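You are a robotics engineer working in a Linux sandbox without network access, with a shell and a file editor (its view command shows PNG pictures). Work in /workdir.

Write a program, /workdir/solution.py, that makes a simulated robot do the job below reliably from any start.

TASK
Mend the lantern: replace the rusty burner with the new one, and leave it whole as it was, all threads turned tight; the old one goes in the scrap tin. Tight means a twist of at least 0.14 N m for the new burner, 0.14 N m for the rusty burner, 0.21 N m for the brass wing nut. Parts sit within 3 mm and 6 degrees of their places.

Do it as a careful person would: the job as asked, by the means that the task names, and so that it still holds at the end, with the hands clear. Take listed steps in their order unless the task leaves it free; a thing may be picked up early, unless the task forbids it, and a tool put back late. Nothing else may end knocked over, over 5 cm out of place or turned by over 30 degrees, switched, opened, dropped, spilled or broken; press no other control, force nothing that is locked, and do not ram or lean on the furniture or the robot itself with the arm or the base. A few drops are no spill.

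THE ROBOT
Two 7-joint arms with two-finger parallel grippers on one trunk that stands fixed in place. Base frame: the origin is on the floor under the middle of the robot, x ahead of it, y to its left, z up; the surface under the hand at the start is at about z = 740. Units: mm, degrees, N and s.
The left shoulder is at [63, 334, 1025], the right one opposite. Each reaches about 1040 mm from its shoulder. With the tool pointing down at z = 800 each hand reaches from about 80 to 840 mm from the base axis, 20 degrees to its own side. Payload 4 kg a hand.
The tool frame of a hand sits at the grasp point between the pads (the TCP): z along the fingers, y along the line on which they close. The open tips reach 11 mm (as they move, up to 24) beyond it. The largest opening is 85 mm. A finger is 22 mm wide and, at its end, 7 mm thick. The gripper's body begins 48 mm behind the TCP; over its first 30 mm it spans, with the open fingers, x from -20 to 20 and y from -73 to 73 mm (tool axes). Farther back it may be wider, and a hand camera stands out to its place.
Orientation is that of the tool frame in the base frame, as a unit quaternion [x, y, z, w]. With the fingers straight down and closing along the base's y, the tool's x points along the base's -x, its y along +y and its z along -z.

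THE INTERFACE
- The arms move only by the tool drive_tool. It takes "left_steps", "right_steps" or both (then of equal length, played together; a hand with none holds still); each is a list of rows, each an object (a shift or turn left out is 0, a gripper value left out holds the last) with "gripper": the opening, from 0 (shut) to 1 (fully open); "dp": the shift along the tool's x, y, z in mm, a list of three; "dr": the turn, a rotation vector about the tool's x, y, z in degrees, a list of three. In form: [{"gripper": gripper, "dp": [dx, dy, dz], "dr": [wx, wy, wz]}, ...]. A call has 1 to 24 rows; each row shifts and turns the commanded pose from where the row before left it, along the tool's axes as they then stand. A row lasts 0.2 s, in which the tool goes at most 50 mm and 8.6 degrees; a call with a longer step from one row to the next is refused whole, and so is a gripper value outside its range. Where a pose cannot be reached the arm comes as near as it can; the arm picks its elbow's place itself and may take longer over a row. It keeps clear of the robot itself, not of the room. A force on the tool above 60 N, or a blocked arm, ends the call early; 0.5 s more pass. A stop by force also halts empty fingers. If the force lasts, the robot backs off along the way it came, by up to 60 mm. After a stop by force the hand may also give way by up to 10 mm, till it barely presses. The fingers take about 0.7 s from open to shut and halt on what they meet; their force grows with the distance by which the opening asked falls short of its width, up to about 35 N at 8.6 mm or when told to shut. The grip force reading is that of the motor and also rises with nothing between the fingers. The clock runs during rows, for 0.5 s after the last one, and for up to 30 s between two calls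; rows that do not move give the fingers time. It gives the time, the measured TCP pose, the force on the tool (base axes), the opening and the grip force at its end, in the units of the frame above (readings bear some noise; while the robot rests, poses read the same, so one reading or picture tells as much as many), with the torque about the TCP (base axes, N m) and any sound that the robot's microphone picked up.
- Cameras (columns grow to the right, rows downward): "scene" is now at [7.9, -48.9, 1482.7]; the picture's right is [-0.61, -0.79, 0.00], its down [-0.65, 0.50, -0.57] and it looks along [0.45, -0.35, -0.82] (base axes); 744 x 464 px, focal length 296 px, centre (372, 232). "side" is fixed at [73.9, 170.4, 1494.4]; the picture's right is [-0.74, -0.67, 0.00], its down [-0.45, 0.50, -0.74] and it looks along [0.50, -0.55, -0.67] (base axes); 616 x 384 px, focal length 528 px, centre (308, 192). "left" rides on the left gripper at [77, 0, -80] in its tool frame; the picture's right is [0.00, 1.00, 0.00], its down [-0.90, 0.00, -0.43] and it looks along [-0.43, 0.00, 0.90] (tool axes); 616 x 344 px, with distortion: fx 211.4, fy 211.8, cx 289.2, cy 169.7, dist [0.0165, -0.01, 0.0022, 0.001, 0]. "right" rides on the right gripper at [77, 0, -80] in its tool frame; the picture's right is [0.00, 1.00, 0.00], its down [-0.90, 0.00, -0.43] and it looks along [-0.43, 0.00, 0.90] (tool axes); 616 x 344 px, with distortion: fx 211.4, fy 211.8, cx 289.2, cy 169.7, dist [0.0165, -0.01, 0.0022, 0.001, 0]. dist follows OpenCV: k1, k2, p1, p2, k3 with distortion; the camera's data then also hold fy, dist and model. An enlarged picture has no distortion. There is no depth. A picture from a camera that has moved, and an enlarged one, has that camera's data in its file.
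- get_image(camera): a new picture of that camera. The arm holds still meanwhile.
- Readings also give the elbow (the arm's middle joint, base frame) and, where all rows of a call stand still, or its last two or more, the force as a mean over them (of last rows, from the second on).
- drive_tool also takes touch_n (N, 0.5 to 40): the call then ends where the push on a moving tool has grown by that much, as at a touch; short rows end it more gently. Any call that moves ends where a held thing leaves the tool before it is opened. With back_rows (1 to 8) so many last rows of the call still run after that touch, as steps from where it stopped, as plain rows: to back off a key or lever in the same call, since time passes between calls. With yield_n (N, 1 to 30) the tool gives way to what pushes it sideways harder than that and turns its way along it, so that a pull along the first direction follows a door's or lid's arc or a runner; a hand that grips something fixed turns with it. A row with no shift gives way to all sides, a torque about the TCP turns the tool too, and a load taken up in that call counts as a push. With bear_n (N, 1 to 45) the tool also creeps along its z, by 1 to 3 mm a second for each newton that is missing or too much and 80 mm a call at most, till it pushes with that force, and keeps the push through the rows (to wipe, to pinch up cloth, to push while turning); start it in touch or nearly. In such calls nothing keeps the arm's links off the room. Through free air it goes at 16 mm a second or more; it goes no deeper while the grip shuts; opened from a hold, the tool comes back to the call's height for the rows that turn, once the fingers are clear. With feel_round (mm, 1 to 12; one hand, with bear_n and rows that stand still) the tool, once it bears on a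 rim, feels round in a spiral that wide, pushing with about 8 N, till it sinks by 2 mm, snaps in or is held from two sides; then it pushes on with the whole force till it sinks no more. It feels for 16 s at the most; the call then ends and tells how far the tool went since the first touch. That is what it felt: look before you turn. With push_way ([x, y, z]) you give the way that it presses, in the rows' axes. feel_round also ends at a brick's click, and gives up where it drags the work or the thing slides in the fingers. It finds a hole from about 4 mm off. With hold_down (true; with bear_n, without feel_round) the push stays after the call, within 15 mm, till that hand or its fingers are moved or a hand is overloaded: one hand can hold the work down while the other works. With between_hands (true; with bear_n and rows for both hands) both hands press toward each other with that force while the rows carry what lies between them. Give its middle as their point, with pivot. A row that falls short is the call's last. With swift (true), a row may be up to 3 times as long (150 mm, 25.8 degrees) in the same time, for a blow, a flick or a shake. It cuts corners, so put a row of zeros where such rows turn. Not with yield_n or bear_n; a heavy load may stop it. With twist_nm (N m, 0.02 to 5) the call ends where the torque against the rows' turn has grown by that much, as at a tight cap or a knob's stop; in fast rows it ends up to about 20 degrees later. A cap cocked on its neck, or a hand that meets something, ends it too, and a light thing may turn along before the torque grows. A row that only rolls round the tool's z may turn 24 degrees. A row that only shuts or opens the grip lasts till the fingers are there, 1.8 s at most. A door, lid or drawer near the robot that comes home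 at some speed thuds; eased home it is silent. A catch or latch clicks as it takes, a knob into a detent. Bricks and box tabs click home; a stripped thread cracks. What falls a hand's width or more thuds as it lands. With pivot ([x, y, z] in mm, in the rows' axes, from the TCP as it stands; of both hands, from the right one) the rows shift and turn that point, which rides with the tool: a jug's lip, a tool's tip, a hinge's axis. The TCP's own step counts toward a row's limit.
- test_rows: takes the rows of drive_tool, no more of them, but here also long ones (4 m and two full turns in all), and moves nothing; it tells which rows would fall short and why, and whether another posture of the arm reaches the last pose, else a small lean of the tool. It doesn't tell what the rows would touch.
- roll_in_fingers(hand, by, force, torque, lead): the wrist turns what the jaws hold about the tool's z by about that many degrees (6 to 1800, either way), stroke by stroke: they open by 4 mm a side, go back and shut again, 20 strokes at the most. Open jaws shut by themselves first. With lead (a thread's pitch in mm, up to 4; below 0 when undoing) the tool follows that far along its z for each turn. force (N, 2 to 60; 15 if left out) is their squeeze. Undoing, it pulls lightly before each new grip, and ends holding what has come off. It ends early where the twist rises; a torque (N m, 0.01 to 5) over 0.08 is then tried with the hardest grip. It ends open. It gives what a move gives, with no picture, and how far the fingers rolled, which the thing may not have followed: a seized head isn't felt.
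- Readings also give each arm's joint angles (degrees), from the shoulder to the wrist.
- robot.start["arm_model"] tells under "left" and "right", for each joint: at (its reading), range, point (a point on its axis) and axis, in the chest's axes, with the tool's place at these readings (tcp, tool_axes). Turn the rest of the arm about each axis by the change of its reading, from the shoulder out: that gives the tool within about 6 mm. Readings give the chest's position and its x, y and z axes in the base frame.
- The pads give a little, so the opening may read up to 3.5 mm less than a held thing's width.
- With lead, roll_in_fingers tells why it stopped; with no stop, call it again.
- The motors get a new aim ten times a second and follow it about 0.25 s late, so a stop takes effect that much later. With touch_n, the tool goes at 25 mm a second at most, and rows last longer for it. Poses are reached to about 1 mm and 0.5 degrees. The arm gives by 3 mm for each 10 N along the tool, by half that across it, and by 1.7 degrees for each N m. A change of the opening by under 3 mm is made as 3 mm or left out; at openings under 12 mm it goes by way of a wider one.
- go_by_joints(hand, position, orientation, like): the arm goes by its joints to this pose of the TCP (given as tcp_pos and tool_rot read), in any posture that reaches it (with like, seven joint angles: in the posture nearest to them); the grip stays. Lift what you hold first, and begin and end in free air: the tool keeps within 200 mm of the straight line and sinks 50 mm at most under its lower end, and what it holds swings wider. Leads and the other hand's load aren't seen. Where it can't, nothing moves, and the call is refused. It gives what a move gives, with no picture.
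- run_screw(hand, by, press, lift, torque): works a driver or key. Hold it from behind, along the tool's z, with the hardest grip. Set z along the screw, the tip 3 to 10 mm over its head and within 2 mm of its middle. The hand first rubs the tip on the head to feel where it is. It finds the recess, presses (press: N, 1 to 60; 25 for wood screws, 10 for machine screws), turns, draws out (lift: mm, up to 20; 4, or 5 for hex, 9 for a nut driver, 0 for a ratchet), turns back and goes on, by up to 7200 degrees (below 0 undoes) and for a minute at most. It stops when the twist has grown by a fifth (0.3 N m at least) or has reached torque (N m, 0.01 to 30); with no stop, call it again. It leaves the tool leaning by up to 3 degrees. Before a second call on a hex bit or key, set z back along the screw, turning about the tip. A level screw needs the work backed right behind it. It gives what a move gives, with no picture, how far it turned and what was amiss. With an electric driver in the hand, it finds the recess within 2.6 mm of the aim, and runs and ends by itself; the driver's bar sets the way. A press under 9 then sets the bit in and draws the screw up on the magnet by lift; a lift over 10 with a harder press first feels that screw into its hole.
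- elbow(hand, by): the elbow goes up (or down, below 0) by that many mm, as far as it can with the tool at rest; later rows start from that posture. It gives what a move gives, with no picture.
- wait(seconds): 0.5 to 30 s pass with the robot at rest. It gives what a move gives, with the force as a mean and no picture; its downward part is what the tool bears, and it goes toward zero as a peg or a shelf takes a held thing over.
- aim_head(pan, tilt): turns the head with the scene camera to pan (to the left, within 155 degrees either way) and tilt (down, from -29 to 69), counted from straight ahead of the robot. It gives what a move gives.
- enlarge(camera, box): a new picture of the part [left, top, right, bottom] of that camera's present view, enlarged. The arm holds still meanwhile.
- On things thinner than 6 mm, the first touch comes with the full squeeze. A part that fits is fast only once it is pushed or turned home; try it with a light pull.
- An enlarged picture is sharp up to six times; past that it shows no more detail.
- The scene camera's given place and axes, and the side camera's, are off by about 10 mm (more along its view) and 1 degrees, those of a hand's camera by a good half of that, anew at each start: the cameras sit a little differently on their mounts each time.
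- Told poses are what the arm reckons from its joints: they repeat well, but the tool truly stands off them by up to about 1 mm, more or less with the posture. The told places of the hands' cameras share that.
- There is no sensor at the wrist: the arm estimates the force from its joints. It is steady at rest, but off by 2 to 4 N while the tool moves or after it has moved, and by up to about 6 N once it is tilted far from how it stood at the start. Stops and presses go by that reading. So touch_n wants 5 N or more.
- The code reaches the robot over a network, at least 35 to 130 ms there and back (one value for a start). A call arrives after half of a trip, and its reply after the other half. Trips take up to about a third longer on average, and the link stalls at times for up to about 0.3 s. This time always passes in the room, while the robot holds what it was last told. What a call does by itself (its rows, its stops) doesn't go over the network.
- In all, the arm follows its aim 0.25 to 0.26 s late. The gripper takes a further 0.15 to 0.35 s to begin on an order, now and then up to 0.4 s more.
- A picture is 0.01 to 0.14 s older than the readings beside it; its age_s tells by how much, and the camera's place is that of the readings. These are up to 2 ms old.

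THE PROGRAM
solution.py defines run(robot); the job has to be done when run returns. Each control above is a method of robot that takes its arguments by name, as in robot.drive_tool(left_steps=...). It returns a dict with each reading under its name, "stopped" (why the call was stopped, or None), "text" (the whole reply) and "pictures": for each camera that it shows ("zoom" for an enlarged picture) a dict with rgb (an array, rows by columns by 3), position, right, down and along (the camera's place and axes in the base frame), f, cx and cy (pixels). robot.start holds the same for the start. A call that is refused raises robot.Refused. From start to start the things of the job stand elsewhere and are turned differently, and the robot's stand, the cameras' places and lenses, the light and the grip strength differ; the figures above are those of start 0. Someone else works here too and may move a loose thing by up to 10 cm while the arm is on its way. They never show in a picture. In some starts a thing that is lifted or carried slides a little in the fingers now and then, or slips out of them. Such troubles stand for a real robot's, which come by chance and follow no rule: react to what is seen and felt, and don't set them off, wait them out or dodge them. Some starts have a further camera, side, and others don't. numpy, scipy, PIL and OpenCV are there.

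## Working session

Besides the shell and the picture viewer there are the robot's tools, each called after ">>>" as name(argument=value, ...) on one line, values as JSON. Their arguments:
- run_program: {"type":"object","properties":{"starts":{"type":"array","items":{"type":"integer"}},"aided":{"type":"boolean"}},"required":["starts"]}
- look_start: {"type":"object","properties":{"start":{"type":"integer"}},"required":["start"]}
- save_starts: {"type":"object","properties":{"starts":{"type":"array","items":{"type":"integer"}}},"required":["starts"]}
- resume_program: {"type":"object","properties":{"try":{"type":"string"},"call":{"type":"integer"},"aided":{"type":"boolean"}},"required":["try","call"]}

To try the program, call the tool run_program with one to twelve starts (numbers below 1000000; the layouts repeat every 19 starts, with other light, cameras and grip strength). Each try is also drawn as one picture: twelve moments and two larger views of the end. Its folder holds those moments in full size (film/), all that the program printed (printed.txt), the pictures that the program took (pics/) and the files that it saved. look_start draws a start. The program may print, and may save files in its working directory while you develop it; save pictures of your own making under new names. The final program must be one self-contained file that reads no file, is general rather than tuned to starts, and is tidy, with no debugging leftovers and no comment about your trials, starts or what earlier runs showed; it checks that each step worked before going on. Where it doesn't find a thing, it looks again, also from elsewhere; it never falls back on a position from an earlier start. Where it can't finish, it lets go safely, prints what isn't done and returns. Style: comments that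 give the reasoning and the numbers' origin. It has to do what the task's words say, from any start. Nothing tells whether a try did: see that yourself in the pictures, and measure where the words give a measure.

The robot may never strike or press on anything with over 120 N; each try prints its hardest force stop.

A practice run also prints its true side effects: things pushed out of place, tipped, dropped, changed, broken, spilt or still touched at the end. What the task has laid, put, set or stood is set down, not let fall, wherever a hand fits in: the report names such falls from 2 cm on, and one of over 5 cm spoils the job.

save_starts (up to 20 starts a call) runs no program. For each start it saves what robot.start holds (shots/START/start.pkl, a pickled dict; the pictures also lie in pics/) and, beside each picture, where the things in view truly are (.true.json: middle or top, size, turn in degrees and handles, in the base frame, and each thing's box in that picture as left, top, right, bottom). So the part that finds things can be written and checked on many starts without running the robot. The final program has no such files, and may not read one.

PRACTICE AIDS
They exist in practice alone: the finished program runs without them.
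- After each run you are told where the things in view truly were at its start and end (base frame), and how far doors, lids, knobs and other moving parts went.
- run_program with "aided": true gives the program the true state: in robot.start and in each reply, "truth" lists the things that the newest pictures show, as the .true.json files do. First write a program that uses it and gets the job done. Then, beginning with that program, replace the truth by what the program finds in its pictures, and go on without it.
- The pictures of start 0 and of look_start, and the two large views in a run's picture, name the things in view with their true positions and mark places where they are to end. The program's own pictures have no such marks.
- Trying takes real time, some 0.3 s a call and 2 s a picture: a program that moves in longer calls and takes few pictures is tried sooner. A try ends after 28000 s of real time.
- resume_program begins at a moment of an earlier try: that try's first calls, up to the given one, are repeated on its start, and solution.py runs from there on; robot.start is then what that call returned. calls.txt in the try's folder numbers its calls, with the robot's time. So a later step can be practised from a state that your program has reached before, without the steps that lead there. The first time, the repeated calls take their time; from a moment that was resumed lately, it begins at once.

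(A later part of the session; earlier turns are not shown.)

```bash
cd /workdir && cat src/a_geometry.py src/b_hand.py
```

```text
import contextlib
import copy
import functools
import math
from dataclasses import dataclass

import cv2
import numpy as np
from scipy import ndimage
from scipy.spatial.transform import Rotation

BENCH = 740.0                 # height of the bench top, from the robot's description
UP = np.array([0.0, 0.0, 1.0])


class Stuck(Exception):
    """The job can't go on; the message says why."""


class Trouble(Stuck):
    """A step did not work, but may at another try."""


# ---------------------------------------------------------------- poses (4 x 4 matrices; mm, degrees)

def frame(origin=(0, 0, 0), turn=(0, 0, 0)):
    """A pose from a position and a rotation vector."""
    pose = np.eye(4)
    pose[:3, :3] = Rotation.from_rotvec(turn, degrees=True).as_matrix()
    pose[:3, 3] = origin
    return pose


def upright(xy, heading=0.0, z=BENCH):
    return frame((xy[0], xy[1], z), (0, 0, heading))


def pointing_down(point, bearing, lean=0.0):
    """A tool pose. The camera stands toward `bearing`; `lean` swings the tips toward the camera's side."""
    return frame(point, (0, 0, bearing)) @ frame(turn=(180, 0, 0)) @ frame(turn=(0, lean, 0))


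def shifted(pose, dx=0.0, dy=0.0, dz=0.0):
    return frame((dx, dy, dz)) @ pose


def spun(pose, angle):
    """The pose turned about the vertical through its own origin."""
    turned = frame(turn=(0, 0, angle)) @ pose
    turned[:3, 3] = pose[:3, 3]
    return turned


def apply(pose, points):
    return np.asarray(points, float) @ pose[:3, :3].T + pose[:3, 3]


def between(a, b):
    """Pose b in the axes of pose a."""
    return np.linalg.solve(a, b)


def turn_of(pose):
    return Rotation.from_matrix(pose[:3, :3]).as_rotvec(degrees=True)


def azimuth(vector):
    return math.degrees(math.atan2(vector[1], vector[0]))


def heading_of(pose):
    return azimuth(pose[:3, 0])


def tilt_of(pose):
    return math.degrees(math.acos(np.clip(pose[2, 2], -1, 1)))


def toward(angle):
    return np.array([math.cos(math.radians(angle)), math.sin(math.radians(angle))])


def wrap(angle, period=360.0):
    return (angle + period / 2) % period - period / 2


def facing(pose, heading):
    """The pose, or the same turned by half a turn, whichever is nearer to this heading."""
    return spun(pose, 180 * round((heading - heading_of(pose)) / 180))


def length(vector):
    return float(np.linalg.norm(vector))


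def apart(a, b):
    """Level distance between the origins of two poses."""
    return length(a[:2, 3] - b[:2, 3])


def blend(a, b, share, spin=0.0):
    """The pose `share` of the way from a to b; `spin` says which way round the vertical it goes."""
    rest = turn_of(between(a, spun(b, -spin)))
    pose = spun(a @ frame(turn=share * rest), share * spin)
    pose[:3, 3] = a[:3, 3] + share * (b[:3, 3] - a[:3, 3])
    return pose


def line(a, b, step=40.0, spin=0.0, turn=8.2):
    """Poses from a (left out) to b, close enough for one row each (the limits: 50 mm, 8.6 degrees)."""
    angle = abs(spin) + length(turn_of(between(a, spun(b, -spin))))
    count = max(1, math.ceil(max(length(b[:3, 3] - a[:3, 3]) / step, angle / turn) - 1e-6))
    return [blend(a, b, (i + 1) / count, spin) for i in range(count)]


# ---------------------------------------------------------------- the arms

class Link:
    """The robot, with its newest readings kept."""

    def __init__(self, robot):
        self.robot = robot
        self.last = robot.start

    def call(self, name, **arguments):
        try:
            reply = getattr(self.robot, name)(**arguments)
        except self.robot.Refused as refusal:
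            raise Trouble(f"{name} was refused ({refusal})") from refusal
        if "right_tcp_pos" in reply:
            self.last = reply
        return reply


def tip_depth(opening):
    """How far the finger tips reach beyond the TCP: they swing forward as they close."""
    return float(np.interp(opening, [21, 42, 59, 85], [23.7, 22, 19, 11]))


def hand_points(opening):
    """Points on the outside of the gripper, in the tool's axes, for keeping it clear of things."""
    half, tip = opening / 2, tip_depth(opening)
    finger = [(11, half, tip), (11, half + 7, tip), (11, half + 13, tip - 7), (11, half + 13, tip - 22),
              (13, half + 22, tip - 36), (14, half + 31, tip - 50), (14, 0.6 * half + 45, tip - 72),
              (14, 0.3 * half + 57, -76)]
    points = [(x * sx, y * sy, z) for x, y, z in finger for sx in (-1, 0, 1) for sy in (-1, 1)]
    points += [(x, y, -48) for x in (-20, 0, 20) for y in (-20, 0, 20)]                  # palm
    points += [(x, y, -85) for x in (-54, -42, -30, 48, 64, 82, 99) for y in (-16, 0, 16)]  # box and camera
    points += [(*(r * toward(a)), z) for r, z in ((45, -110), (50, -155), (55, -200), (60, -250), (70, -310))
               for a in range(0, 360, 30)]                                               # wrist
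    return np.array(points, float)


class Hand:
    """One arm. Rows count from the pose last commanded, so that pose is kept here as `aim`."""

    WRIST = 309.5             # from the TCP back to the wrist's middle, by the arm model
    REACH = (270.0, 712.0)    # shoulder to wrist: the links are 420 and 314 long, with the elbow not quite straight

    def __init__(self, link, side):
        self.link, self.side = link, side
        self.sense = 1 if side == "right" else -1    # the way the last joint counts, seen from above
        start = link.robot.start
        self.shoulder = np.add(start["chest position"], start["arm_model"][side]["point"][1]) \
            if "arm_model" in start else np.array([60.0, -330.0 * self.sense, 1025.0])
        self.aim = self.pose
        self.holding = 0.0    # the grip's width while it carries something

    def read(self, name):
        return self.link.last[f"{self.side}_{name}"]

    @property
    def pose(self):
        return frame(self.read("tcp_pos"), Rotation.from_quat(self.read("tool_rot")).as_rotvec(degrees=True))

    @property
    def width(self):
        return self.read("width")

    def outward(self, pose):
        """The direction from the shoulder to the wrist."""
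        return azimuth(pose[:3, 3] - self.WRIST * pose[:3, 2] - self.shoulder)

    def wrist_angle(self, pose):
        """The last joint's angle with the elbow up: 0 when the camera stands away from the shoulder."""
        return wrap(heading_of(pose) - self.outward(pose))

    def reaches(self, pose):
        """The last joint ends at 175 degrees, and the elbow's drift takes up to 25 of them; the one before ends at 117."""
        arm = pose[:3, 3] - self.WRIST * pose[:3, 2] - self.shoulder
        stretch = length(arm)
        if not self.REACH[0] < stretch < self.REACH[1]:
            return False
        dip = math.acos((stretch ** 2 + 314 ** 2 - 420 ** 2) / (2 * stretch * 314)) - math.asin(arm[2] / stretch)
        forearm = np.append(math.cos(dip) * toward(azimuth(arm)), -math.sin(dip))
        return abs(self.wrist_angle(pose)) <= 150 and forearm @ pose[:3, 2] > math.cos(math.radians(112))

    def spin_to(self, goal):
        """The turn about the vertical to the goal's bearing that keeps the last joint off its end stop."""
        joint = self.sense * self.read("joint angles")[6]
        now = joint + wrap(self.wrist_angle(self.aim) - joint)
        return self.wrist_angle(goal) - now + wrap(self.outward(goal) - self.outward(self.aim))

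    def play(self, steps, opening=None, **options):
        """Runs steps of a row each: a pose, an opening in mm, or None to stand still. Returns why it stopped."""
        for first in range(0, len(steps), 24):
            rows, aims = [], [self.aim]
            for step in steps[first:first + 24]:
                if step is None:
                    rows.append({})
                elif np.isscalar(step):
                    rows.append({"gripper": min(step / 85, 1)})
                else:                                # rounded as the robot rounds them, so that `aim` stays true
                    change = between(aims[-1], step)
                    shift, turn = change[:3, 3].round(1), turn_of(change).round(2)
                    rows.append({"dp": shift.tolist(), "dr": turn.tolist()})
                    aims.append(aims[-1] @ frame(shift, turn))
            if opening is not None and first == 0:
                rows[0]["gripper"] = min(opening / 85, 1)
            stopped = self.link.call("drive_tool", **{f"{self.side}_steps": rows}, **options)["stopped"]
            self.aim = self.reached(aims) if stopped else aims[-1]
            if "bear_n" in options:
                self.aim = self.pose
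            if self.holding and (self.width < 1.5 or "left the tool" in str(stopped)):
                self.holding = 0.0
                raise Trouble("the part slipped out of the fingers")
            if self.holding and abs(self.width - self.holding) > 2.5:
                self.holding = self.width
                raise Trouble("the part has slid a long way in the fingers")
            if stopped:
                return stopped
        return None

    def reached(self, aims):
        """After a stop the commanded pose lies on the planned path, where the tool got to."""
        pose = self.pose

        def miss(aim):
            change = between(aim, pose)
            return math.hypot(length(change[:3, 3]), 2 * length(turn_of(change)))

        path = [blend(a, b, share) for a, b in zip(aims, aims[1:]) for share in np.linspace(0, 1, 13)]
        best = min(path, key=miss, default=aims[0])
        return best if miss(best) < 3.5 else pose

    def move(self, goal, step=40.0, spin=0.0, **options):
        return self.play(line(self.aim, goal, step, spin), **options)

    def rise(self, height, step=20.0, **options):
        return self.move(shifted(self.aim, dz=height), step, **options)

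    def rise_to(self, height):
        if self.aim[2, 3] < height:
            self.rise(height - self.aim[2, 3], 25)

    def arrive(self, goal):
        """Ends a move through free air: makes up for any drift between `aim` and the tool."""
        for _ in range(3):
            change = between(goal, self.pose)
            if length(change[:3, 3]) < 2 and length(turn_of(change)) < 0.8:
                break
            self.aim = self.pose
            self.move(goal, 15)
        if length(between(goal, self.pose)[:3, 3]) > 6:
            raise Trouble(f"the {self.side} hand does not get to its place")
        self.trim()

    def trim(self):
        """In free air: draws `aim` to the tool. Poses scatter by about 1 mm, so less than that counts by half."""
        off = (self.pose - self.aim)[:2, 3]
        self.aim = shifted(self.aim, *(off if length(off) > 1 else off / 2))

    @staticmethod
    def rolls(start, angle, rise=0.0, turn=23.0):
        """Steps of a roll, anticlockwise from above; a row that only rolls may turn 24 degrees."""
        count = max(1, math.ceil(abs(angle) / turn))
        return [start @ frame((0, 0, -rise * i / count), (0, 0, -angle * i / count)) for i in range(1, count + 1)]

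    def roll(self, angle, rise=0.0, turn=23.0, **options):
        return self.play(self.rolls(self.aim, angle, rise, turn), **options)

    def open(self, opening):
        self.holding = 0.0
        self.play([opening])

    def shut(self):
        self.play([0.0])
        return self.width

    def unfold(self, goal):
        """Goes to a pose in the plain posture, elbow up. From some others the first joint runs into its stop."""
        like = [self.sense * self.outward(goal), 20, 0, 80, 0, 80, self.sense * self.wrist_angle(goal)]
        self.link.call("go_by_joints", hand=self.side, position=goal[:3, 3].tolist(), like=like,
                       orientation=Rotation.from_matrix(goal[:3, :3]).as_quat().tolist())
        self.aim = goal
        self.arrive(goal)

    def lift_elbow(self):
        """Rolling makes the elbow wander sideways and down, toward the other arm or the bench."""
        self.link.call("elbow", hand=self.side, by=200)
```

```bash
cd /workdir && sed -n 1,430p src/d_job.py
```

```text
# ---------------------------------------------------------------- carrying things about

WORK_PLACE = np.array([540.0, -140.0])   # both arms reach it with the elbows well bent
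WORK_HEADING = -15.0                     # the posts' line there: the wrist's strokes stay in its range
HOLD_BEARING = 100.0                     # the left hand comes from its own side, between the posts
LEFT_TIP = frame((11, 0, 24))            # the corner of its shut fingers that presses, in its own axes
LEFT_REST = pointing_down((430, 260, 1080), HOLD_BEARING)
LOOKOUTS = [(480, -170), (450, -430), (430, 10), (600, -250)]       # each shows most of the bench
MARGIN = 15.0                            # kept round things in travel; the arm's lag cuts corners by less
IN, OUT = -1, 1                          # the ways a thread is turned, seen from above
TRIES = 6                                # for each step of the job
LEANS = (58, -38)                        # any farther, the gripper's box or its camera would near the bench


class Carrier(Scene):
    """The right hand's work on the bench: finding, picking up, travelling and setting down."""

    def __init__(self, robot):
        super().__init__(robot)
        self.eye = Eye(self)
        self.work = WORK_PLACE

    def route(self, bends, goal, spin, step, body, obstacles):
        """Poses by way of the bends to above the goal, lifted no more than the things on the way ask for."""
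        start = self.right.aim
        path = np.array([start[:2, 3], *bends, goal[:2, 3]])
        run = np.concatenate([[0], np.cumsum(np.linalg.norm(np.diff(path, axis=0), axis=1) + 1e-6)])
        count = max(math.ceil(run[-1] / step), len(line(start, goal, 1e9, spin)))
        lowest = min(start[2, 3], goal[2, 3])         # a load goes low, so that it can't fall far
        if not self.load and run[-1] > 30:            # an empty hand goes over any loose part, wherever it has been put
            lowest = max(start[2, 3], goal[2, 3], BENCH + 125)
        poses, needs = [], []
        for share in np.linspace(0, 1, count + 1):
            pose = blend(start, goal, share, spin)
            pose[:3, 3] = [*(np.interp(share * run[-1], run, path[:, i]) for i in (0, 1)), lowest]
            level, above = gaps(apply(pose, body), obstacles)
            poses.append(pose)
            needs.append(lowest + np.max(MARGIN - above[level < MARGIN], initial=0))
        needs = np.array([max(needs[max(i - 1, 0):i + 2]) for i in range(len(needs))])
        needs[0], needs[-1] = max(needs[0], start[2, 3]), max(needs[-1], goal[2, 3])
        heights = np.minimum(np.maximum.accumulate(needs), np.maximum.accumulate(needs[::-1])[::-1])
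        for pose, height in zip(poses, heights):
            pose[2, 3] = height
        return run[-1] * (1 + (heights.mean() - lowest) / 60) + 3 * (heights.max() - lowest), poses

    def travel(self, goal, opening=None):
        """Takes the right hand to a pose in free air, round or over what stands in the way."""
        hand = self.right
        spin, step = hand.spin_to(goal), 25.0 if self.load else 40.0
        body, obstacles, ways = hand_points(max(opening or 0, hand.width)), self.obstacles(), [[]]
        if self.load:
            body = np.vstack([body, apply(self.in_hand, corners(self.load)[::3]) + (0, 0, self.sag - SLIDE / 2)])
        if self.load and apart(hand.aim, goal) > 40:
            bends = [self.work + r * toward(WORK_HEADING + a) for r in (130, 220) for a in range(0, 360, 30)]
            ways += [[bend] for bend in bends if self.eye.room(bend) > 70]
        poses = min((self.route(way, goal, spin, step, body, obstacles) for way in ways), key=lambda r: r[0])[1]
        steps, last = [], hand.aim
        for pose in poses + [goal]:
            if not np.allclose(pose, last, atol=1e-3):
                steps += line(last, pose, step + 5, turn=8.4)
                last = pose
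        steep = min(tilt_of(hand.aim), tilt_of(goal)) < 150       # leaning the hand would swing the elbow far out
        high = [i + 1 for i, pose in enumerate(steps) if self.load and pose[2, 3] > goal[2, 3] + 25]
        halts = range(3, len(steps), 3) if steep else high[-1:]   # before a load comes down, the grip is checked
        for first, last in zip([0, *halts], [*halts, None]):
            if hand.play(steps[first:last] or [None], opening):
                raise Trouble("the hand was stopped on its way")
            if steep:
                hand.lift_elbow()
        hand.arrive(goal)

    def strain(self, tool, opening, but=None):
        """How poor a low pose is for the right hand: infinite out of reach, large close to things.

        Nothing is known of the room beside the robot, so the arm had better point ahead, over the bench.
        """
        if not (self.right.reaches(tool) and self.right.reaches(shifted(tool, dz=55))):
            return math.inf
        points = apply(tool, hand_points(opening))
        clear = self.leeway(points, but)
        unknown = np.mean((self.eye.room(points) < 10) & (points[:, 2] < BENCH + 250))
        aside = max(0, -self.right.outward(tool) - 30)
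        return 20 * max(0, 18 - clear) + 300 * unknown + 10 * aside + abs(wrap(heading_of(tool) - WORK_HEADING)) / 6

    def grip_on(self, name, pose, bearing, lean=0.0):
        """The tool's pose for a part standing at `pose`; a leaning hand turns about the pads' lower end."""
        part = PARTS[name]
        pad = tip_depth(part.width) - 4
        point = pose[:3, 3] + UP * (part.grip - pad + abs(lean) / 6)
        return pointing_down(point, bearing, lean) @ frame((0, 0, -pad))

    def above(self, name, tool):
        """The pose over a grip, with the tips 10 mm clear of the part's top."""
        part = PARTS[name]
        return shifted(tool, dz=max(0, part.height - part.grip + tip_depth(part.opening) + 10))

    def choose_grip(self, name, pose, goal=None):
        """Bearing and lean for taking a part off the bench. The hand leans out only to reach far things."""
        part = PARTS[name]
        turns = (0, 180) if part.shape in ("nut", "hood") else range(0, 360, 15)

        def cost(choice):
            tool = self.grip_on(name, pose, *choice)
            then = 0 if goal is None else self.strain(goal @ between(pose, tool), part.opening, name)
            return self.strain(tool, part.opening + 8, name) + then + 6 * abs(choice[1])

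        best = min(((heading_of(pose) + turn, lean) for turn in turns for lean in (0, 8, -8, 16, -16, 25, -25)),
                   key=cost)
        if cost(best) == math.inf:
            raise Trouble(f"the {part.label} is out of reach")
        return best

    # ------------------------------------------------------------ the left hand steps aside

    def ease_off(self):
        """The press has taken the commanded pose 20 mm or so below the tool: up till it is gone, and a little more."""
        hand = self.left
        for _ in range(8):
            if hand.read("wrist_force")[2] < 7:
                break
            hand.rise(7, 4)
        hand.rise(5, 5)
        hand.aim = hand.pose

    def release_hold(self):
        hand = self.left
        if self.hold is not None:
            self.right.rise_to(BENCH + 240)
            self.ease_off()
            hand.move(shifted(hand.aim, *(100 * toward(HOLD_BEARING)), 100), 20)
            hand.move(LEFT_REST)
            hand.lift_elbow()
            self.hold = None

    # ------------------------------------------------------------ finding

    def look_round(self, place, height=1100.0, solids=()):
        """Four pictures from over a place, a quarter turn of the wrist apart."""
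        hand = self.right
        out = np.subtract(place, hand.shoulder[:2])
        place = hand.shoulder[:2] + out * min(1, 615 / length(out))
        first = 135 if hand.read("joint angles")[6] > 0 else -135
        views = []
        for i in range(4):
            if i:
                hand.roll(-first * 2 / 3)
            point = place + (-1) ** i * 25 * toward(azimuth(out) + 90)
            self.travel(pointing_down((*point, height), azimuth(out) + first * (1 - 2 * i / 3)), 85)
            views.append(self.eye.look(solids, 25))
        hand.lift_elbow()
        return views

    def sightings(self, name):
        """Places where a lost thing shows, first close by and then from elsewhere, each with how it rests there.

        The rest is None for a patch of its colour in no known pose, which may lean or lie on something. Of a small
        part only the likeliest patch is visited: the next ones are other people's things, whose height isn't known.
        """
        hand, small = self.right, PARTS[name].shape in FALLS
        hand.rise_to(BENCH + 200)
        self.travel(pointing_down(hand.aim[:3, 3], heading_of(hand.aim)), 85)
        for lookout in (None, *LOOKOUTS):
            views = self.look_round(lookout) if lookout else [self.eye.look()]
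            if lookout and small:         # if the tin has been moved, its rust would pass for a burner
                self.at["tin"] = next(self.eye.candidates(views, "tin"), self.at["tin"])
            for place in self.eye.candidates(views, name):
                if small and not (self.eye.lone(place) and (lookout or apart(place, views[0].tool) < 250)):
                    continue
                with contextlib.suppress(Trouble):    # a patch that can't be reached is passed over
                    if place[2, 3] <= BENCH + TIN_FLOOR:
                        self.travel(self.viewpoint(name, place))
                        yield from self.eye.at_rest(name, place)
                if small and not self.in_tin(place[:3, 3], 15):
                    if lookout and self.eye.room(place[:2, 3]) > 15:
                        yield place, None
                    break
            self.release_hold()           # the left hand may hide it, and is in the way of what follows

    def viewpoint(self, name, place):
        """Over a place, with the open hand and what it looks at clear of all that is known."""
        over = shifted(self.above(name, self.grip_on(name, place, *self.choose_grip(name, place))), dz=20)
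        while self.leeway(apply(over, np.vstack([hand_points(85), (0, 0, 20 + PARTS[name].height)]))) < 8:
            over = shifted(over, dz=10)
        return over

    def search(self, name):
        """Finds a thing that isn't where it was believed to be, and sees to it that it stands free."""
        heading = heading_of(self.at.get(name, np.eye(4)))
        self.forget(name)
        for _ in range(8):
            for place, rest in self.sightings(name):
                if rest == STANDING and self.stands_free(name, place):
                    self.at[name] = facing(place, heading)
                    return
                if self.tend(name, place, rest):
                    break
            else:
                raise Stuck(f"the {PARTS[name].label} is not to be found")
        raise Stuck(f"the {PARTS[name].label} can't be stood up")

    def stands_free(self, name, pose):
        if name in ("lantern", "tin"):
            return True
        grip = self.grip_on(name, pose, *self.choose_grip(name, pose))
        return self.leeway(apply(grip, hand_points(PARTS[name].opening + 8))) > 3

    def confirm(self, name):
        """Measures the thing under the hand. Tells whether it was there; if not, it has now been found elsewhere."""
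        if self.eye.on_bench(name):
            return True
        self.search(name)
        return False

    # ------------------------------------------------------------ picking up and setting down

    def close_on(self, name, tool):
        """From above a part: down round it and shut. Tells whether the grip reads as it should."""
        hand, part = self.right, PARTS[name]
        hand.move(self.above(name, tool), 15)
        hand.trim()
        blocked = hand.play(line(self.above(name, tool), tool, 5), touch_n=10)
        if not blocked and abs(hand.shut() - part.width) < 2.5:
            return True
        hand.open(part.opening)
        hand.move(self.above(name, tool), 10)
        return False

    def take(self, name, pose):
        """Notes that the part at `pose` is now in the fingers, which have drawn it to their middle."""
        tool = self.right.pose
        if name != "lantern":             # its y is counted along the fingers' line
            pose = spun(pose, heading_of(tool) - heading_of(pose))
        self.forget(name)
        self.load, self.in_hand = name, between(tool, pose)
        self.in_hand[1, 3] -= apply(self.in_hand, (0, 0, PARTS[name].pads))[1]
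        self.right.holding = self.right.width

    def let_go(self, opening):
        self.load = None
        self.right.open(opening)

    def pick_up(self, name, goal=None):
        """Lifts a part off the bench. The last look is from just above it, since it may be moved meanwhile."""
        part = PARTS[name]
        self.right.lift_elbow()
        for _ in range(6):
            before = self.at[name]
            bearing, lean = self.choose_grip(name, before, goal)
            self.travel(self.above(name, self.grip_on(name, before, bearing, lean)), part.opening + 8)
            if not self.confirm(name):
                continue
            pose = self.at[name]
            turned = wrap(heading_of(pose) - heading_of(before), 180) if part.shape in ("nut", "hood") else 0
            if abs(turned) < 15 and self.close_on(name, self.grip_on(name, pose, bearing + turned, lean)):
                self.take(name, pose)
                self.right.rise(SLIDE + 4, 5)
                return pose
        raise Trouble(f"could not grip the {part.label}")

    def spots_for(self, name, spacing):
        """Places on the bench, and how poor each is: the open hand wants room all round, and the arm easy reach."""
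        need = 95 if name == "hood" else 65
        things = np.vstack([self.obstacles(), (*self.work, 90, 0)])
        spots = np.array([(x, y, 0) for x in range(300, 660, spacing) for y in range(-720, 60, spacing)], float)
        free = np.minimum(gaps(spots, things)[0].min(axis=1) - 12, self.eye.room(spots))
        reach = np.linalg.norm(spots[:, :2] - self.right.shoulder[:2], axis=1)
        far = (reach < 290) | (reach > 620) | (spots[:, 1] > self.work[1] + 50)
        return spots[:, :2], 20 * np.maximum(0, need - free) + 1000 * far

    def heading_for(self, goal, but=None):
        """The goal for the load, turned as suits the hand best."""
        opening = PARTS[self.load].opening + 8
        return min((spun(goal, turn) for turn in range(0, 360, 15)),
                   key=lambda pose: self.strain(pose @ np.linalg.inv(self.in_hand), opening, but))

    def set_down(self, goal):
        """Carries the load to `goal`, lowers it till it touches, lets go and sees that it stands there."""
        hand, name = self.right, self.load
        self.travel(shifted(goal @ np.linalg.inv(self.in_hand), dz=self.sag + 4))
        doubt = 5 if name != "lantern" and self.sag == SLIDE and self.eye.in_hand() else self.sag + 4
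        tool = goal @ np.linalg.inv(self.in_hand)
        hand.move(shifted(tool, dz=doubt + 1), 3)
        if not hand.move(shifted(tool, dz=-8), 2, touch_n=6) or hand.pose[2, 3] > tool[2, 3] + doubt:
            hand.move(shifted(tool, dz=self.sag + 9), 5)
            self.eye.shun(goal[:2, 3])
            raise Trouble(f"the {PARTS[name].label} does not come to rest")
        self.at[name] = upright(self.pose_of(name)[:2, 3], heading_of(self.pose_of(name)), goal[2, 3])
        self.let_go(PARTS[name].opening + 4)
        hand.move(self.above(name, hand.aim), 15)
        self.confirm(name)

    def park(self):
        spots, costs = self.spots_for(self.load, 10)
        spot = spots[np.argmin(costs + np.linalg.norm(spots - self.work - PARTS[self.load].spot, axis=1))]
        self.set_down(self.heading_for(upright(spot, WORK_HEADING)))

    # ------------------------------------------------------------ toppled parts

    def pinch(self, name, place, rest, turn=90, lean=LEANS[0]):
        """The tool's pose for a lying part, with the pads' lowest edge or corner right under the pinched point."""
        fall = FALLS[PARTS[name].shape]
        point = apply(place @ lying(name, *rest), (0, 0, fall.pinch)) if turn % 180 == 90 else place[:3, 3] + 10 * UP
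        point[2] = max(point[2] - 14, BENCH + 0.5)
        return pointing_down(point, heading_of(place) + turn, lean) @ frame((11 * (lean > 0), 0, -tip_depth(fall.width)))

    def lay_down(self):
        """Lowers the load, however it is held, straight down till it touches, and lets go."""
        hand = self.right
        if hand.holding:
            hand.rise(BENCH - 5 - apply(hand.aim, hand_points(hand.width))[:, 2].min(), 2, touch_n=6)
        self.let_go(hand.width + 16)

    def tend(self, name, place, rest):
        """One go at a part that doesn't stand free. Tells whether it may now lie differently."""
        self.release_hold()
        with contextlib.suppress(Trouble):
            if rest in (None, STANDING):
                return self.fetch(name, place, measured=bool(rest))
            if not (name in NUTS and rest[1] and self.press_wings(name, place)):
                self.turn_over(name, place, rest)
        return True

    def fetch(self, name, place, measured):
        """Grips a part any way it comes and lays it on free bench. Tells whether there was something to grip."""
        hand, part = self.right, PARTS[name]
        if not measured:                  # looks from four sides cancel the error that its unknown height makes
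            seen = self.eye.candidates(self.look_round(place[:2, 3], 1000), name)
            place = next((pose for pose in seen if apart(pose, place) < 40), None)
            if place is None:
                return False
        opening = min(85, 2 * part.radius + 24)

        def way_in(bearing, lean):
            tool = pointing_down(place[:3, 3], bearing, lean)
            return [tool @ frame((0, 0, -tip_depth(opening) - back)) for back in (140, 100, 70, 40, 15, 0)]

        def cost(way):                    # the fingers should meet nothing else as they shut
            return sum(self.strain(tool, opening) for tool in way) + self.strain(way[-2], 10) + 12 * (180 - tilt_of(way[0]))

        over, *_, tool = min((way_in(bearing, lean) for bearing in range(0, 360, 15) for lean in (0, 15, -15, 30, -30)), key=cost)
        self.travel(over, opening)
        hand.move(tool, 4, touch_n=6)
        hand.move(hand.aim @ frame((0, 0, tip_depth(opening) - tip_depth(part.width) - 1)), 4)   # the tips swing forward
        if hand.shut() < 6:               # no part is that thin, but a stud or the tin's wall is
            hand.open(opening)
            hand.move(over, 15)
            return False
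        self.load, self.in_hand, hand.holding = name, frame((0, 0, part.height / 2 + 10), (180, 0, 0)), hand.width
        try:
            hand.move(over, 8)
            spots, costs = self.spots_for(name, 30)
            spot = spots[np.argmin(costs + np.linalg.norm(spots - place[:2, 3], axis=1) / 3)]
            self.travel(min((pointing_down((*spot, BENCH + part.height + 45), bearing) for bearing in range(0, 360, 30)),
                            key=lambda goal: self.strain(shifted(goal, dz=-part.height), opening)))
        finally:
            self.lay_down()
        return True

    def press_wings(self, name, place):
        """A nut on its side has one wing in the air and would flip in a pinch. The shut tips press both wings down,
        along the arc on which they swing about the barrel's edge. Tells whether there was room for that."""
        ways = [[place @ pointing_down((0, y, z + tip_depth(0)), turn) for y, z in ((-9, 25), (-9, 12), (-16, 4))]
                for turn in (0, 180)]
        over, high, low = min(ways, key=lambda way: self.strain(way[-1], 0))
        if self.strain(low, 0) > 200:
            return False
        self.travel(over, 0)
        self.right.play(line(over, high, 3) + line(high, low, 1.5), touch_n=8)
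        return True

    def turn_over(self, name, place, rest):
        """Tips a lying part back by about a quarter turn, from one lean of the hand to the other.

        Let go near upright, it settles on its foot; one that was upside down comes to lie on its side. Where the
        leaning hand has no room, the part is only moved, as it lies, to where there is.
        """
        hand, part = self.right, PARTS[name]
        opening, lift = FALLS[part.shape].width + 16, part.radius + 10

        def effort(tool):                 # a steep lean is easy only in the arm's own plane
            return self.strain(tool, opening) + abs(hand.wrist_angle(tool)) * (180 - tilt_of(tool)) / 25

        ways = [(90, LEANS[0])] + [(turn, 0) for turn in range(-90, 270, 30 if part.radius < 20 else 180)]
        turn, lean = min(ways, key=lambda way: effort(self.pinch(name, place, rest, *way))
                         + 150 * (not way[1]) + abs(wrap(way[0] - 90, 180)) + abs(wrap(way[0] - 90)) / 3)
        self.travel(shifted(self.pinch(name, place, rest, turn, lean), dz=2 * lift), opening)
        place = self.eye.fit(name, posed(SHAPES[part.shape], lying(name, *rest)), [place], (1.5, 1.5, 0, 0, 0, 2), least=0.25)
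        if place is None:
            raise Trouble(f"the {part.label} has rolled on")
        tool = self.pinch(name, place, rest, turn, lean)
        hand.play(line(shifted(tool, dz=2 * lift), tool, 4), touch_n=8)
        if not 2 < hand.shut() < (FALLS[part.shape].width + 2 if turn % 180 == 90 else opening):    # or it has caught more
            hand.open(opening)
            raise Trouble(f"no grip on the lying {part.label}")
        self.load, self.in_hand, hand.holding = name, between(hand.pose, place @ lying(name, *rest)), hand.width
        if lean:
            rest = (max(0, rest[0] - LEANS[0] + LEANS[1]), rest[1])
        held, next_pinch = lying(name, *rest) @ np.linalg.inv(self.in_hand), between(place, self.pinch(name, place, rest))
        spots, costs = self.spots_for(name, 30)
        goals = [(upright(spot, heading), cost) for spot, cost in zip(spots, costs) if cost < costs.min() + 500
                 for heading in range(0, 360, 15)]
        try:
            hand.rise(lift, 5)
            goal = min(goals, key=lambda goal: goal[1] + apart(goal[0], place) / 10 + effort(goal[0] @ held)
                       + (rest[0] > 45 and min(effort(goal[0] @ next_pinch), 150 if lean else 1000)))[0]
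            self.travel(shifted(goal @ held, dz=lift))
        finally:
            self.lay_down()


# ---------------------------------------------------------------- the job

class Job(Carrier):
    def __init__(self, robot):
        super().__init__(robot)
        self.home = None                  # where the lantern stood
        self.engaged = {name: PARTS[name].thread.run for name in (*NUTS, "rusty")}     # degrees screwed in

    # ------------------------------------------------------------ getting ready

    def survey(self):
        """Finds the lantern, sets the camera right by it, and then finds the rest."""
        self.left.unfold(LEFT_REST)
        spot = pointing_down((*LOOKOUTS[0], 1100), 0)
        self.right.unfold(spun(spot, self.right.outward(spot) + math.copysign(135, self.right.read("joint angles")[6])))
        for lookout in LOOKOUTS:
            views = self.look_round(lookout)
            self.eye.map_bench(views)
```

```bash
cd /workdir && sed -n 430,840p src/d_job.py
```

```text
            self.eye.map_bench(views)
            if any(self.calibrate_on(pose) for pose in self.eye.candidates(views, "lantern")):
                break
        else:
            raise Stuck("the lantern is not to be found")
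        for name in ("tin", "new"):
            self.at[name] = next(self.eye.candidates(views, name), None)
            if self.at[name] is None:
                self.forget(name)
                self.search(name)
        self.eye.map_bench(views)
        self.choose_work_place()

    def calibrate_on(self, pose):
        self.at["lantern"] = facing(pose, WORK_HEADING)
        if self.eye.calibrate(self.look_round(pose[:2, 3], 1000, posed(self.shape_of("lantern"), pose))):
            return True
        self.forget("lantern")
        return False

    def choose_work_place(self):
        """Free bench for the tank and, to its left, for the low camera of the hand that holds it."""
        tin = placed(outline("tin"), self.at["tin"])

        def cost(place):
            points = np.array([(*(place + r * toward(HOLD_BEARING)), 0) for r in (0, 100, 160, 220)])
            free = np.minimum(gaps(points, tin)[0].min(axis=1), self.eye.room(points))
            return length(place - WORK_PLACE) + 10 * np.maximum(0, (115, 50, 50, 50) - free).sum()

        self.work = min((WORK_PLACE + (x, y) for x in range(-80, 41, 10) for y in range(-120, 121, 10)), key=cost)

    def carry_lantern(self, goal):
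        """Moves the whole lantern by its cap, just over the bench."""
        def there():
            return apart(self.at["lantern"], goal) < 8 and abs(wrap(self.posts - heading_of(goal))) < 4

        if not there():
            stood = self.pick_up("lantern", goal)
            self.home = stood if self.home is None else self.home
            self.set_down(goal)
        if not there():
            raise Trouble("the lantern does not get to its place")

    # ------------------------------------------------------------ the left hand

    def press_pose(self, radius):
        """The shut left fingers on the tank's top, which is flat enough up to 50 mm from its middle.

        They lean in at 30 degrees with the camera underneath, which leaves the room between the posts to the
        right hand.
        """
        tip = np.append(self.at["lantern"][:2, 3] + radius * toward(HOLD_BEARING), BENCH + np.interp(radius, [20, 50], [41.5, 37.5]))
        return pointing_down(tip, HOLD_BEARING, -60) @ np.linalg.inv(LEFT_TIP)

    def hold_down(self, radius):
        """Presses on the tank, so that the threads can't turn the lantern. The right hand's camera is over it."""
        hand = self.left
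        if self.hold is None:
            outside = shifted(self.press_pose(radius), *(80 * toward(HOLD_BEARING)), 70)
            hand.move(shifted(outside, dz=110), opening=0)
            hand.lift_elbow()
            hand.move(outside, 25)
            hand.arrive(outside)
            self.hold = hand.pose
        else:
            self.ease_off()
        self.measure_lantern()
        press = self.press_pose(radius)
        hand.move(shifted(press, dz=9), 20)
        touched = hand.move(shifted(press, dz=-8), 2, touch_n=6)
        self.hold = hand.pose
        if not touched or abs(hand.pose[2, 3] - press[2, 3]) > 6:
            self.release_hold()
            raise Trouble("the left hand does not find the tank's top")
        how = dict(bear_n=32, hold_down=True, push_way=(-UP @ press[:3, :3]).round(3).tolist())
        idle = np.array(hand.read("wrist_force"))
        hand.play([None] * 5, **how)
        for _ in range(2):                # the arm gives unevenly and would shove the tank sideways: ease that off
            drag = (hand.read("wrist_force") - idle)[:2]
            if length(drag) > 4:
                hand.play([shifted(hand.aim, *(0.35 * drag)), None, None], **how)

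    def keep_hold(self, thread):
        """Holds the lantern down, anew if the push has faded or the tips aren't where a thread wants them."""
        radius = apart(self.left.pose @ LEFT_TIP, self.at["lantern"])
        if self.hold is None or self.left.read("wrist_force")[2] < 18 or (thread and abs(radius - thread.hold) > 2.5):
            self.hold_down((thread or BURNER).hold)
            self.measure_lantern()

    # ------------------------------------------------------------ threads

    def stroke_back(self, name, angle):
        """Lets go, swings the wrist back and grips again, nearer to where the part has drawn the hand."""
        hand, part = self.right, PARTS[name]
        lift = part.thread.lift if angle else 0
        high = shifted(hand.aim, *(hand.pose - hand.aim)[:2, 3] / 2)
        high[2, 3] = self.seat_of(name)[2, 3] + part.thread.level(self.engaged[name]) + part.grip + lift
        swing = hand.rolls(high, angle)
        steps = [None, *swing, None, *line(swing[-1], shifted(swing[-1], dz=-lift), 12)] if lift else swing
        hand.holding = 0.0
        hand.play([part.opening, high, *steps, None, 0.0])
        if abs(hand.width - part.width) > 2.5:
            raise Trouble(f"lost the grip on the {part.label}")

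    def bearing_on(self, name):
        """The hand's bearing, counted from the posts' line."""
        thread = PARTS[name].thread
        middle = (thread.low + thread.high) / 2
        return middle + wrap(heading_of(self.right.aim) - self.posts - middle)

    def turn(self, name, angle, pace, **options):
        """Turns the gripped part, following its thread's lead. Returns why it stopped."""
        hand, thread = self.right, PARTS[name].thread
        before, engaged = self.bearing_on(name), self.engaged[name]
        stopped = hand.roll(angle, thread.level(engaged - angle) - thread.level(engaged), pace, **options)
        self.engaged[name] -= self.bearing_on(name) - before
        if self.left.read("wrist_force")[2] < 15:
            raise Trouble("the lantern has slipped from under the left hand")
        return stopped

    def stroke(self, name, way, pace, **options):
        """Turns the part IN or OUT as far as the wrist may, after swinging back if it is there already."""
        thread = PARTS[name].thread
        start, end = (thread.low, thread.high)[::way]
        if (end - self.bearing_on(name)) * way < 20:
            self.stroke_back(name, start - end)
        return self.turn(name, end - self.bearing_on(name), pace, **options)

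    def comes_free(self):
        """A light pull: a thread that still holds stops it within 3 mm."""
        hand = self.right
        start = hand.aim
        if hand.rise(8, 2, touch_n=8):
            hand.move(start, 3)
            return False
        return True

    def unscrew(self, name):
        """Turns the gripped part off its thread. The first stroke, against the tight thread, is a slow one."""
        hand, part = self.right, PARTS[name]
        free, pace = self.engaged[name] < 200 and self.comes_free(), 12
        while not free and self.engaged[name] < 200:  # a thread that has barely caught can't be turned back
            if self.stroke(name, IN, pace, twist_nm=0.4):
                break
        while not free:
            if self.engaged[name] < -1400:
                raise Trouble(f"the {part.label} does not come off")
            self.stroke(name, OUT, pace)
            free, pace = self.engaged[name] < 100 and self.comes_free(), 23
        self.take(name, upright(hand.pose[:2, 3], 0, hand.pose[2, 3] - part.grip))
        hand.rise(part.hover - 7, 5)

    def screw_home(self, name):
        """Turns the held part, which rests on its thread's mouth, till it is tight.

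        A stroke ends where the twist has grown by 0.4 N m, about twice what is asked. Some of that is the arm's own
        friction, so a last 14 degrees follow; the twist that goes away as the fingers open is then the thread's.
        """
        hand, part = self.right, PARTS[name]
        thread, last_pull = part.thread, -math.inf
        self.load, self.fitted[name], self.engaged[name] = None, frame(part.seat), 0.0
        hand.holding = 0.0
        while self.engaged[name] < thread.run + 900:
            if not self.stroke(name, IN, 23 if self.engaged[name] < thread.run - 300 else 10, twist_nm=0.4):
                continue
            again = self.engaged[name] - last_pull < 25
            if self.bearing_on(name) < thread.low + 12 and not thread.lift:
                self.stroke_back(name, 60)
            self.turn(name, -14, 5)
            last_pull, twist = self.engaged[name], hand.read("wrist_torque")[2]
            hand.open(part.opening)
            if again or abs(twist - hand.read("wrist_torque")[2]) > 0.25:
                if self.engaged[name] < 0.87 * thread.run:
                    raise Trouble(f"the {part.label} binds before it is home")
                return
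            self.stroke_back(name, 0)
        self.engaged[name] = 0.0
        raise Trouble(f"the {part.label} does not get tight")

    # ------------------------------------------------------------ parts on the lantern

    def clear_of(self, name):
        """Lifts the open fingers off a part on the lantern; between the posts they first turn well clear of those."""
        hand = self.right
        if PARTS[name].thread is BURNER and length(between(self.seat_of(name), hand.aim)[:3, 3]) < 60:
            hand.roll(-35 - self.bearing_on(name))
        hand.move(self.above(name, hand.aim), 12)

    def measure_lantern(self):
        if not self.eye.on_bench("lantern") and not self.eye.on_bench("lantern", rough=True):
            self.release_hold()
            self.search("lantern")
            raise Trouble("the lantern has been moved")

    def hover(self, name):
        """Goes above a part's seat. From along the posts' line, the near post would hide the middle."""
        part = PARTS[name]
        self.right.lift_elbow()
        self.travel(self.above(name, self.grip_on(name, self.seat_of(name), self.posts - 32 * part.round)), part.opening)

    def go_over(self, name):
        self.hover(name)
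        self.measure_lantern()
        self.keep_hold(PARTS[name].thread)

    def take_off(self, name):
        hand, part = self.right, PARTS[name]
        self.go_over(name)
        if not self.eye.on_lantern(name):
            raise Trouble(f"the {part.label} is not on its seat")
        pose, bearing = self.pose_of(name), heading_of(hand.aim)
        if part.thread:
            pose[2, 3] = self.seat_of(name)[2, 3] + part.thread.level(self.engaged[name])
        if not part.round:
            bearing = heading_of(facing(pose, self.posts + 60 * (name in NUTS)))
        tool = self.grip_on(name, pose, bearing)
        if abs(hand.spin_to(tool)) > 8:
            hand.roll(hand.spin_to(tool))
        if not self.close_on(name, tool):
            raise Trouble(f"no grip on the {part.label}")
        if part.thread:
            self.unscrew(name)
        else:
            self.take(name, pose)
            if name == "globe":
                self.shed_cup()
            hand.move(shifted(tool, dz=part.hover + 6), 4)

    def shed_cup(self):
        """The cup tends to cling to the globe; wagging it against the burner, which it rings, strips it off."""
        base = self.right.aim
        for _ in range(4):
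            self.right.play([shifted(base, dz=z) @ frame((0, y, 0)) for y, z in
                             ((0, 3), (6, 3), (6, 5), (-6, 5), (-6, 7), (6, 7), (6, 9), (0, 9))])
            if not self.eye.cup_rises(7):
                return
        self.right.move(base, 3)
        self.fitted["globe"] = frame(PARTS["globe"].seat)
        self.let_go(PARTS["globe"].opening)
        raise Trouble("the cup clings to the globe")

    def tool_for(self, seat):
        """The tool's pose that has the load on this seat. A thread starts at the high end of the wrist's stroke."""
        part = PARTS[self.load]
        bearing = self.posts + (part.thread.high if part.thread else -32 * part.round)
        if not part.round and not part.thread:
            return facing(seat, bearing) @ np.linalg.inv(self.in_hand)
        return spun(seat, bearing - heading_of(seat @ np.linalg.inv(self.in_hand))) @ np.linalg.inv(self.in_hand)

    def held_true(self):
        """Whether the load sits in the fingers as a straight grip leaves it. Only so does it go between the posts."""
        part = PARTS[self.load]
        return 180 - tilt_of(self.in_hand) < (3 if part.thread else 7) and abs(self.in_hand[2, 3] - part.grip) < 4 \
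            and abs(self.right.width - part.width) < 2.5

    def put_on(self):
        """Lowers the load onto its seat, or onto its thread's mouth. The height at the touch tells whether it went in."""
        hand, name = self.right, self.load
        part = PARTS[name]
        mouth = part.thread.level(0) if part.thread else 0
        if not self.held_true():
            raise Trouble(f"the {part.label} is held askew")
        self.travel(shifted(self.tool_for(self.seat_of(name)), dz=part.hover + 10))
        for attempt in range(3):
            if not (self.eye.in_hand() and self.held_true()):
                raise Trouble(f"the {part.label} has shifted in the fingers")
            tool = self.tool_for(self.eye.seat(name))
            hand.move(shifted(tool, dz=part.hover), 3)
            hand.trim()
            hand.play(line(shifted(tool, dz=part.hover), shifted(tool, dz=mouth - 5), 2), touch_n=6)
            if hand.pose[2, 3] - tool[2, 3] - mouth > 2.3 and (attempt or name in NUTS):
                hand.play([None] * 3, bear_n=8, feel_round=3)
            if abs(hand.pose[2, 3] - tool[2, 3] - mouth) < 2.3:
                return
            hand.rise(2)                  # takes the push off
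            if part.thread and not self.comes_free():         # it had slid in the fingers, and its thread has caught
                self.engaged[name] = 0.0
                self.stroke_back(name, 0)
                return
            hand.move(shifted(hand.aim, dz=tool[2, 3] + part.hover + 10 - hand.aim[2, 3]), 4)
        raise Trouble(f"the {part.label} does not go on")

    def refit(self):
        name = self.load
        part = PARTS[name]
        self.put_on()
        if part.thread:
            self.screw_home(name)
        else:
            self.fitted[name] = frame(part.seat)
            self.let_go(part.opening)
        self.clear_of(name)
        self.measure_lantern()
        if not self.eye.on_lantern(name) or length(self.fitted[name][:3, 3] - part.seat) > 2.5:
            raise Trouble(f"the {part.label} does not sit in its place")

    def scrap(self):
        """Sets the load down in the middle of the tin, after a look at the tin from just over its rim."""
        for _ in range(3):
            goal = self.heading_for(shifted(self.at["tin"], dz=TIN_FLOOR), but="tin")
            self.travel(shifted(goal @ np.linalg.inv(self.in_hand), dz=50))
            if self.eye.on_bench("tin"):
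                goal[:2, 3] = self.at["tin"][:2, 3]
                self.set_down(goal)
                return
            self.at["tin"] = next(self.eye.candidates([self.eye.look()], "tin"), self.at["tin"])
        self.park()
        self.search("tin")
        raise Trouble("the scrap tin was not in its place")

    # ------------------------------------------------------------ the whole job

    def put_down(self):
        if self.load == "lantern":
            self.set_down(upright(self.pose_of("lantern")[:2, 3], heading_of(self.pose_of("lantern"))))
        else:
            self.park()

    def recover(self, name):
        """After a mishap: frees the hand and finds out where the part is."""
        hand = self.right
        over_seat = self.load not in (None, "lantern") and not hand.holding and apart(hand.pose, self.seat_of(name)) < 70
        if hand.holding:
            self.put_down()
        elif self.load == "lantern":      # it was only just over the bench
            self.at[name] = upright(self.pose_of(name)[:2, 3], heading_of(self.pose_of(name)))
        self.let_go(max(PARTS[name].opening, hand.width))
        self.clear_of(name)
        if name in self.fitted:
            self.go_over(name)
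            if self.eye.on_lantern(name):
                return
        elif over_seat:                   # it may have fallen onto its seat
            self.hover(name)
            if self.eye.on_lantern(name):
                self.engaged[name] = 0.0
                return
        if name == "lantern" or name not in self.at:
            self.search(name)

    def persist(self, name, step):
        """Does a step with a part. After a mishap it starts over from where the part then is."""
        for attempt in range(TRIES):
            try:
                if attempt:
                    self.recover(name)
                return step()
            except Trouble:
                if attempt == TRIES - 1:
                    raise

    def move_part(self, name, deliver):
        if name in self.fitted:
            self.take_off(name)
        else:
            if deliver == self.refit:
                self.go_over(name)
            self.pick_up(name)
        deliver()

    def draw_near(self):
        self.carry_lantern(upright(self.work, WORK_HEADING))

    def put_back(self):
        self.release_hold()
        if self.home is not None:
            self.carry_lantern(self.home)

    def steps(self):
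        """The new burner is parked first: that clears the place of work and brings it within easy reach."""
        def each(names, wording, deliver):
            return [(wording.format(PARTS[name].label), name, functools.partial(self.move_part, name, deliver))
                    for name in names]

        return [*each(["new"], "put the {} ready", self.park),
                ("draw the lantern near", "lantern", self.draw_near),
                *each([*NUTS, "hood", "globe", "cup"], "take the {} off", self.park),
                *each(["rusty"], "put the {} in the scrap tin", self.scrap),
                *each(["new", "cup", "globe", "hood", *NUTS], "fit the {}", self.refit),
                ("put the lantern back", "lantern", self.put_back)]

    def stand_clear(self):
        """Sets down whatever is held and lifts both hands away, as far as that can be done."""
        hand = self.right
        with contextlib.suppress(Stuck):
            if hand.holding:
                self.put_down()
        with contextlib.suppress(Stuck):
            self.lay_down()
        with contextlib.suppress(Stuck):
            hand.rise_to(BENCH + 270)
            self.release_hold()


def run(robot):
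    job = Job(robot)
    to_do = job.steps()
    try:
        job.survey()
        while to_do:
            job.persist(*to_do[0][1:])
            to_do.pop(0)
        print("The lantern is whole again with the new burner in it, and the rusty one is in the scrap tin.")
    except Stuck as cause:
        print(f"Stopped: {cause}. Not done: {'; '.join(step[0] for step in to_do)}.")
    job.stand_clear()
```

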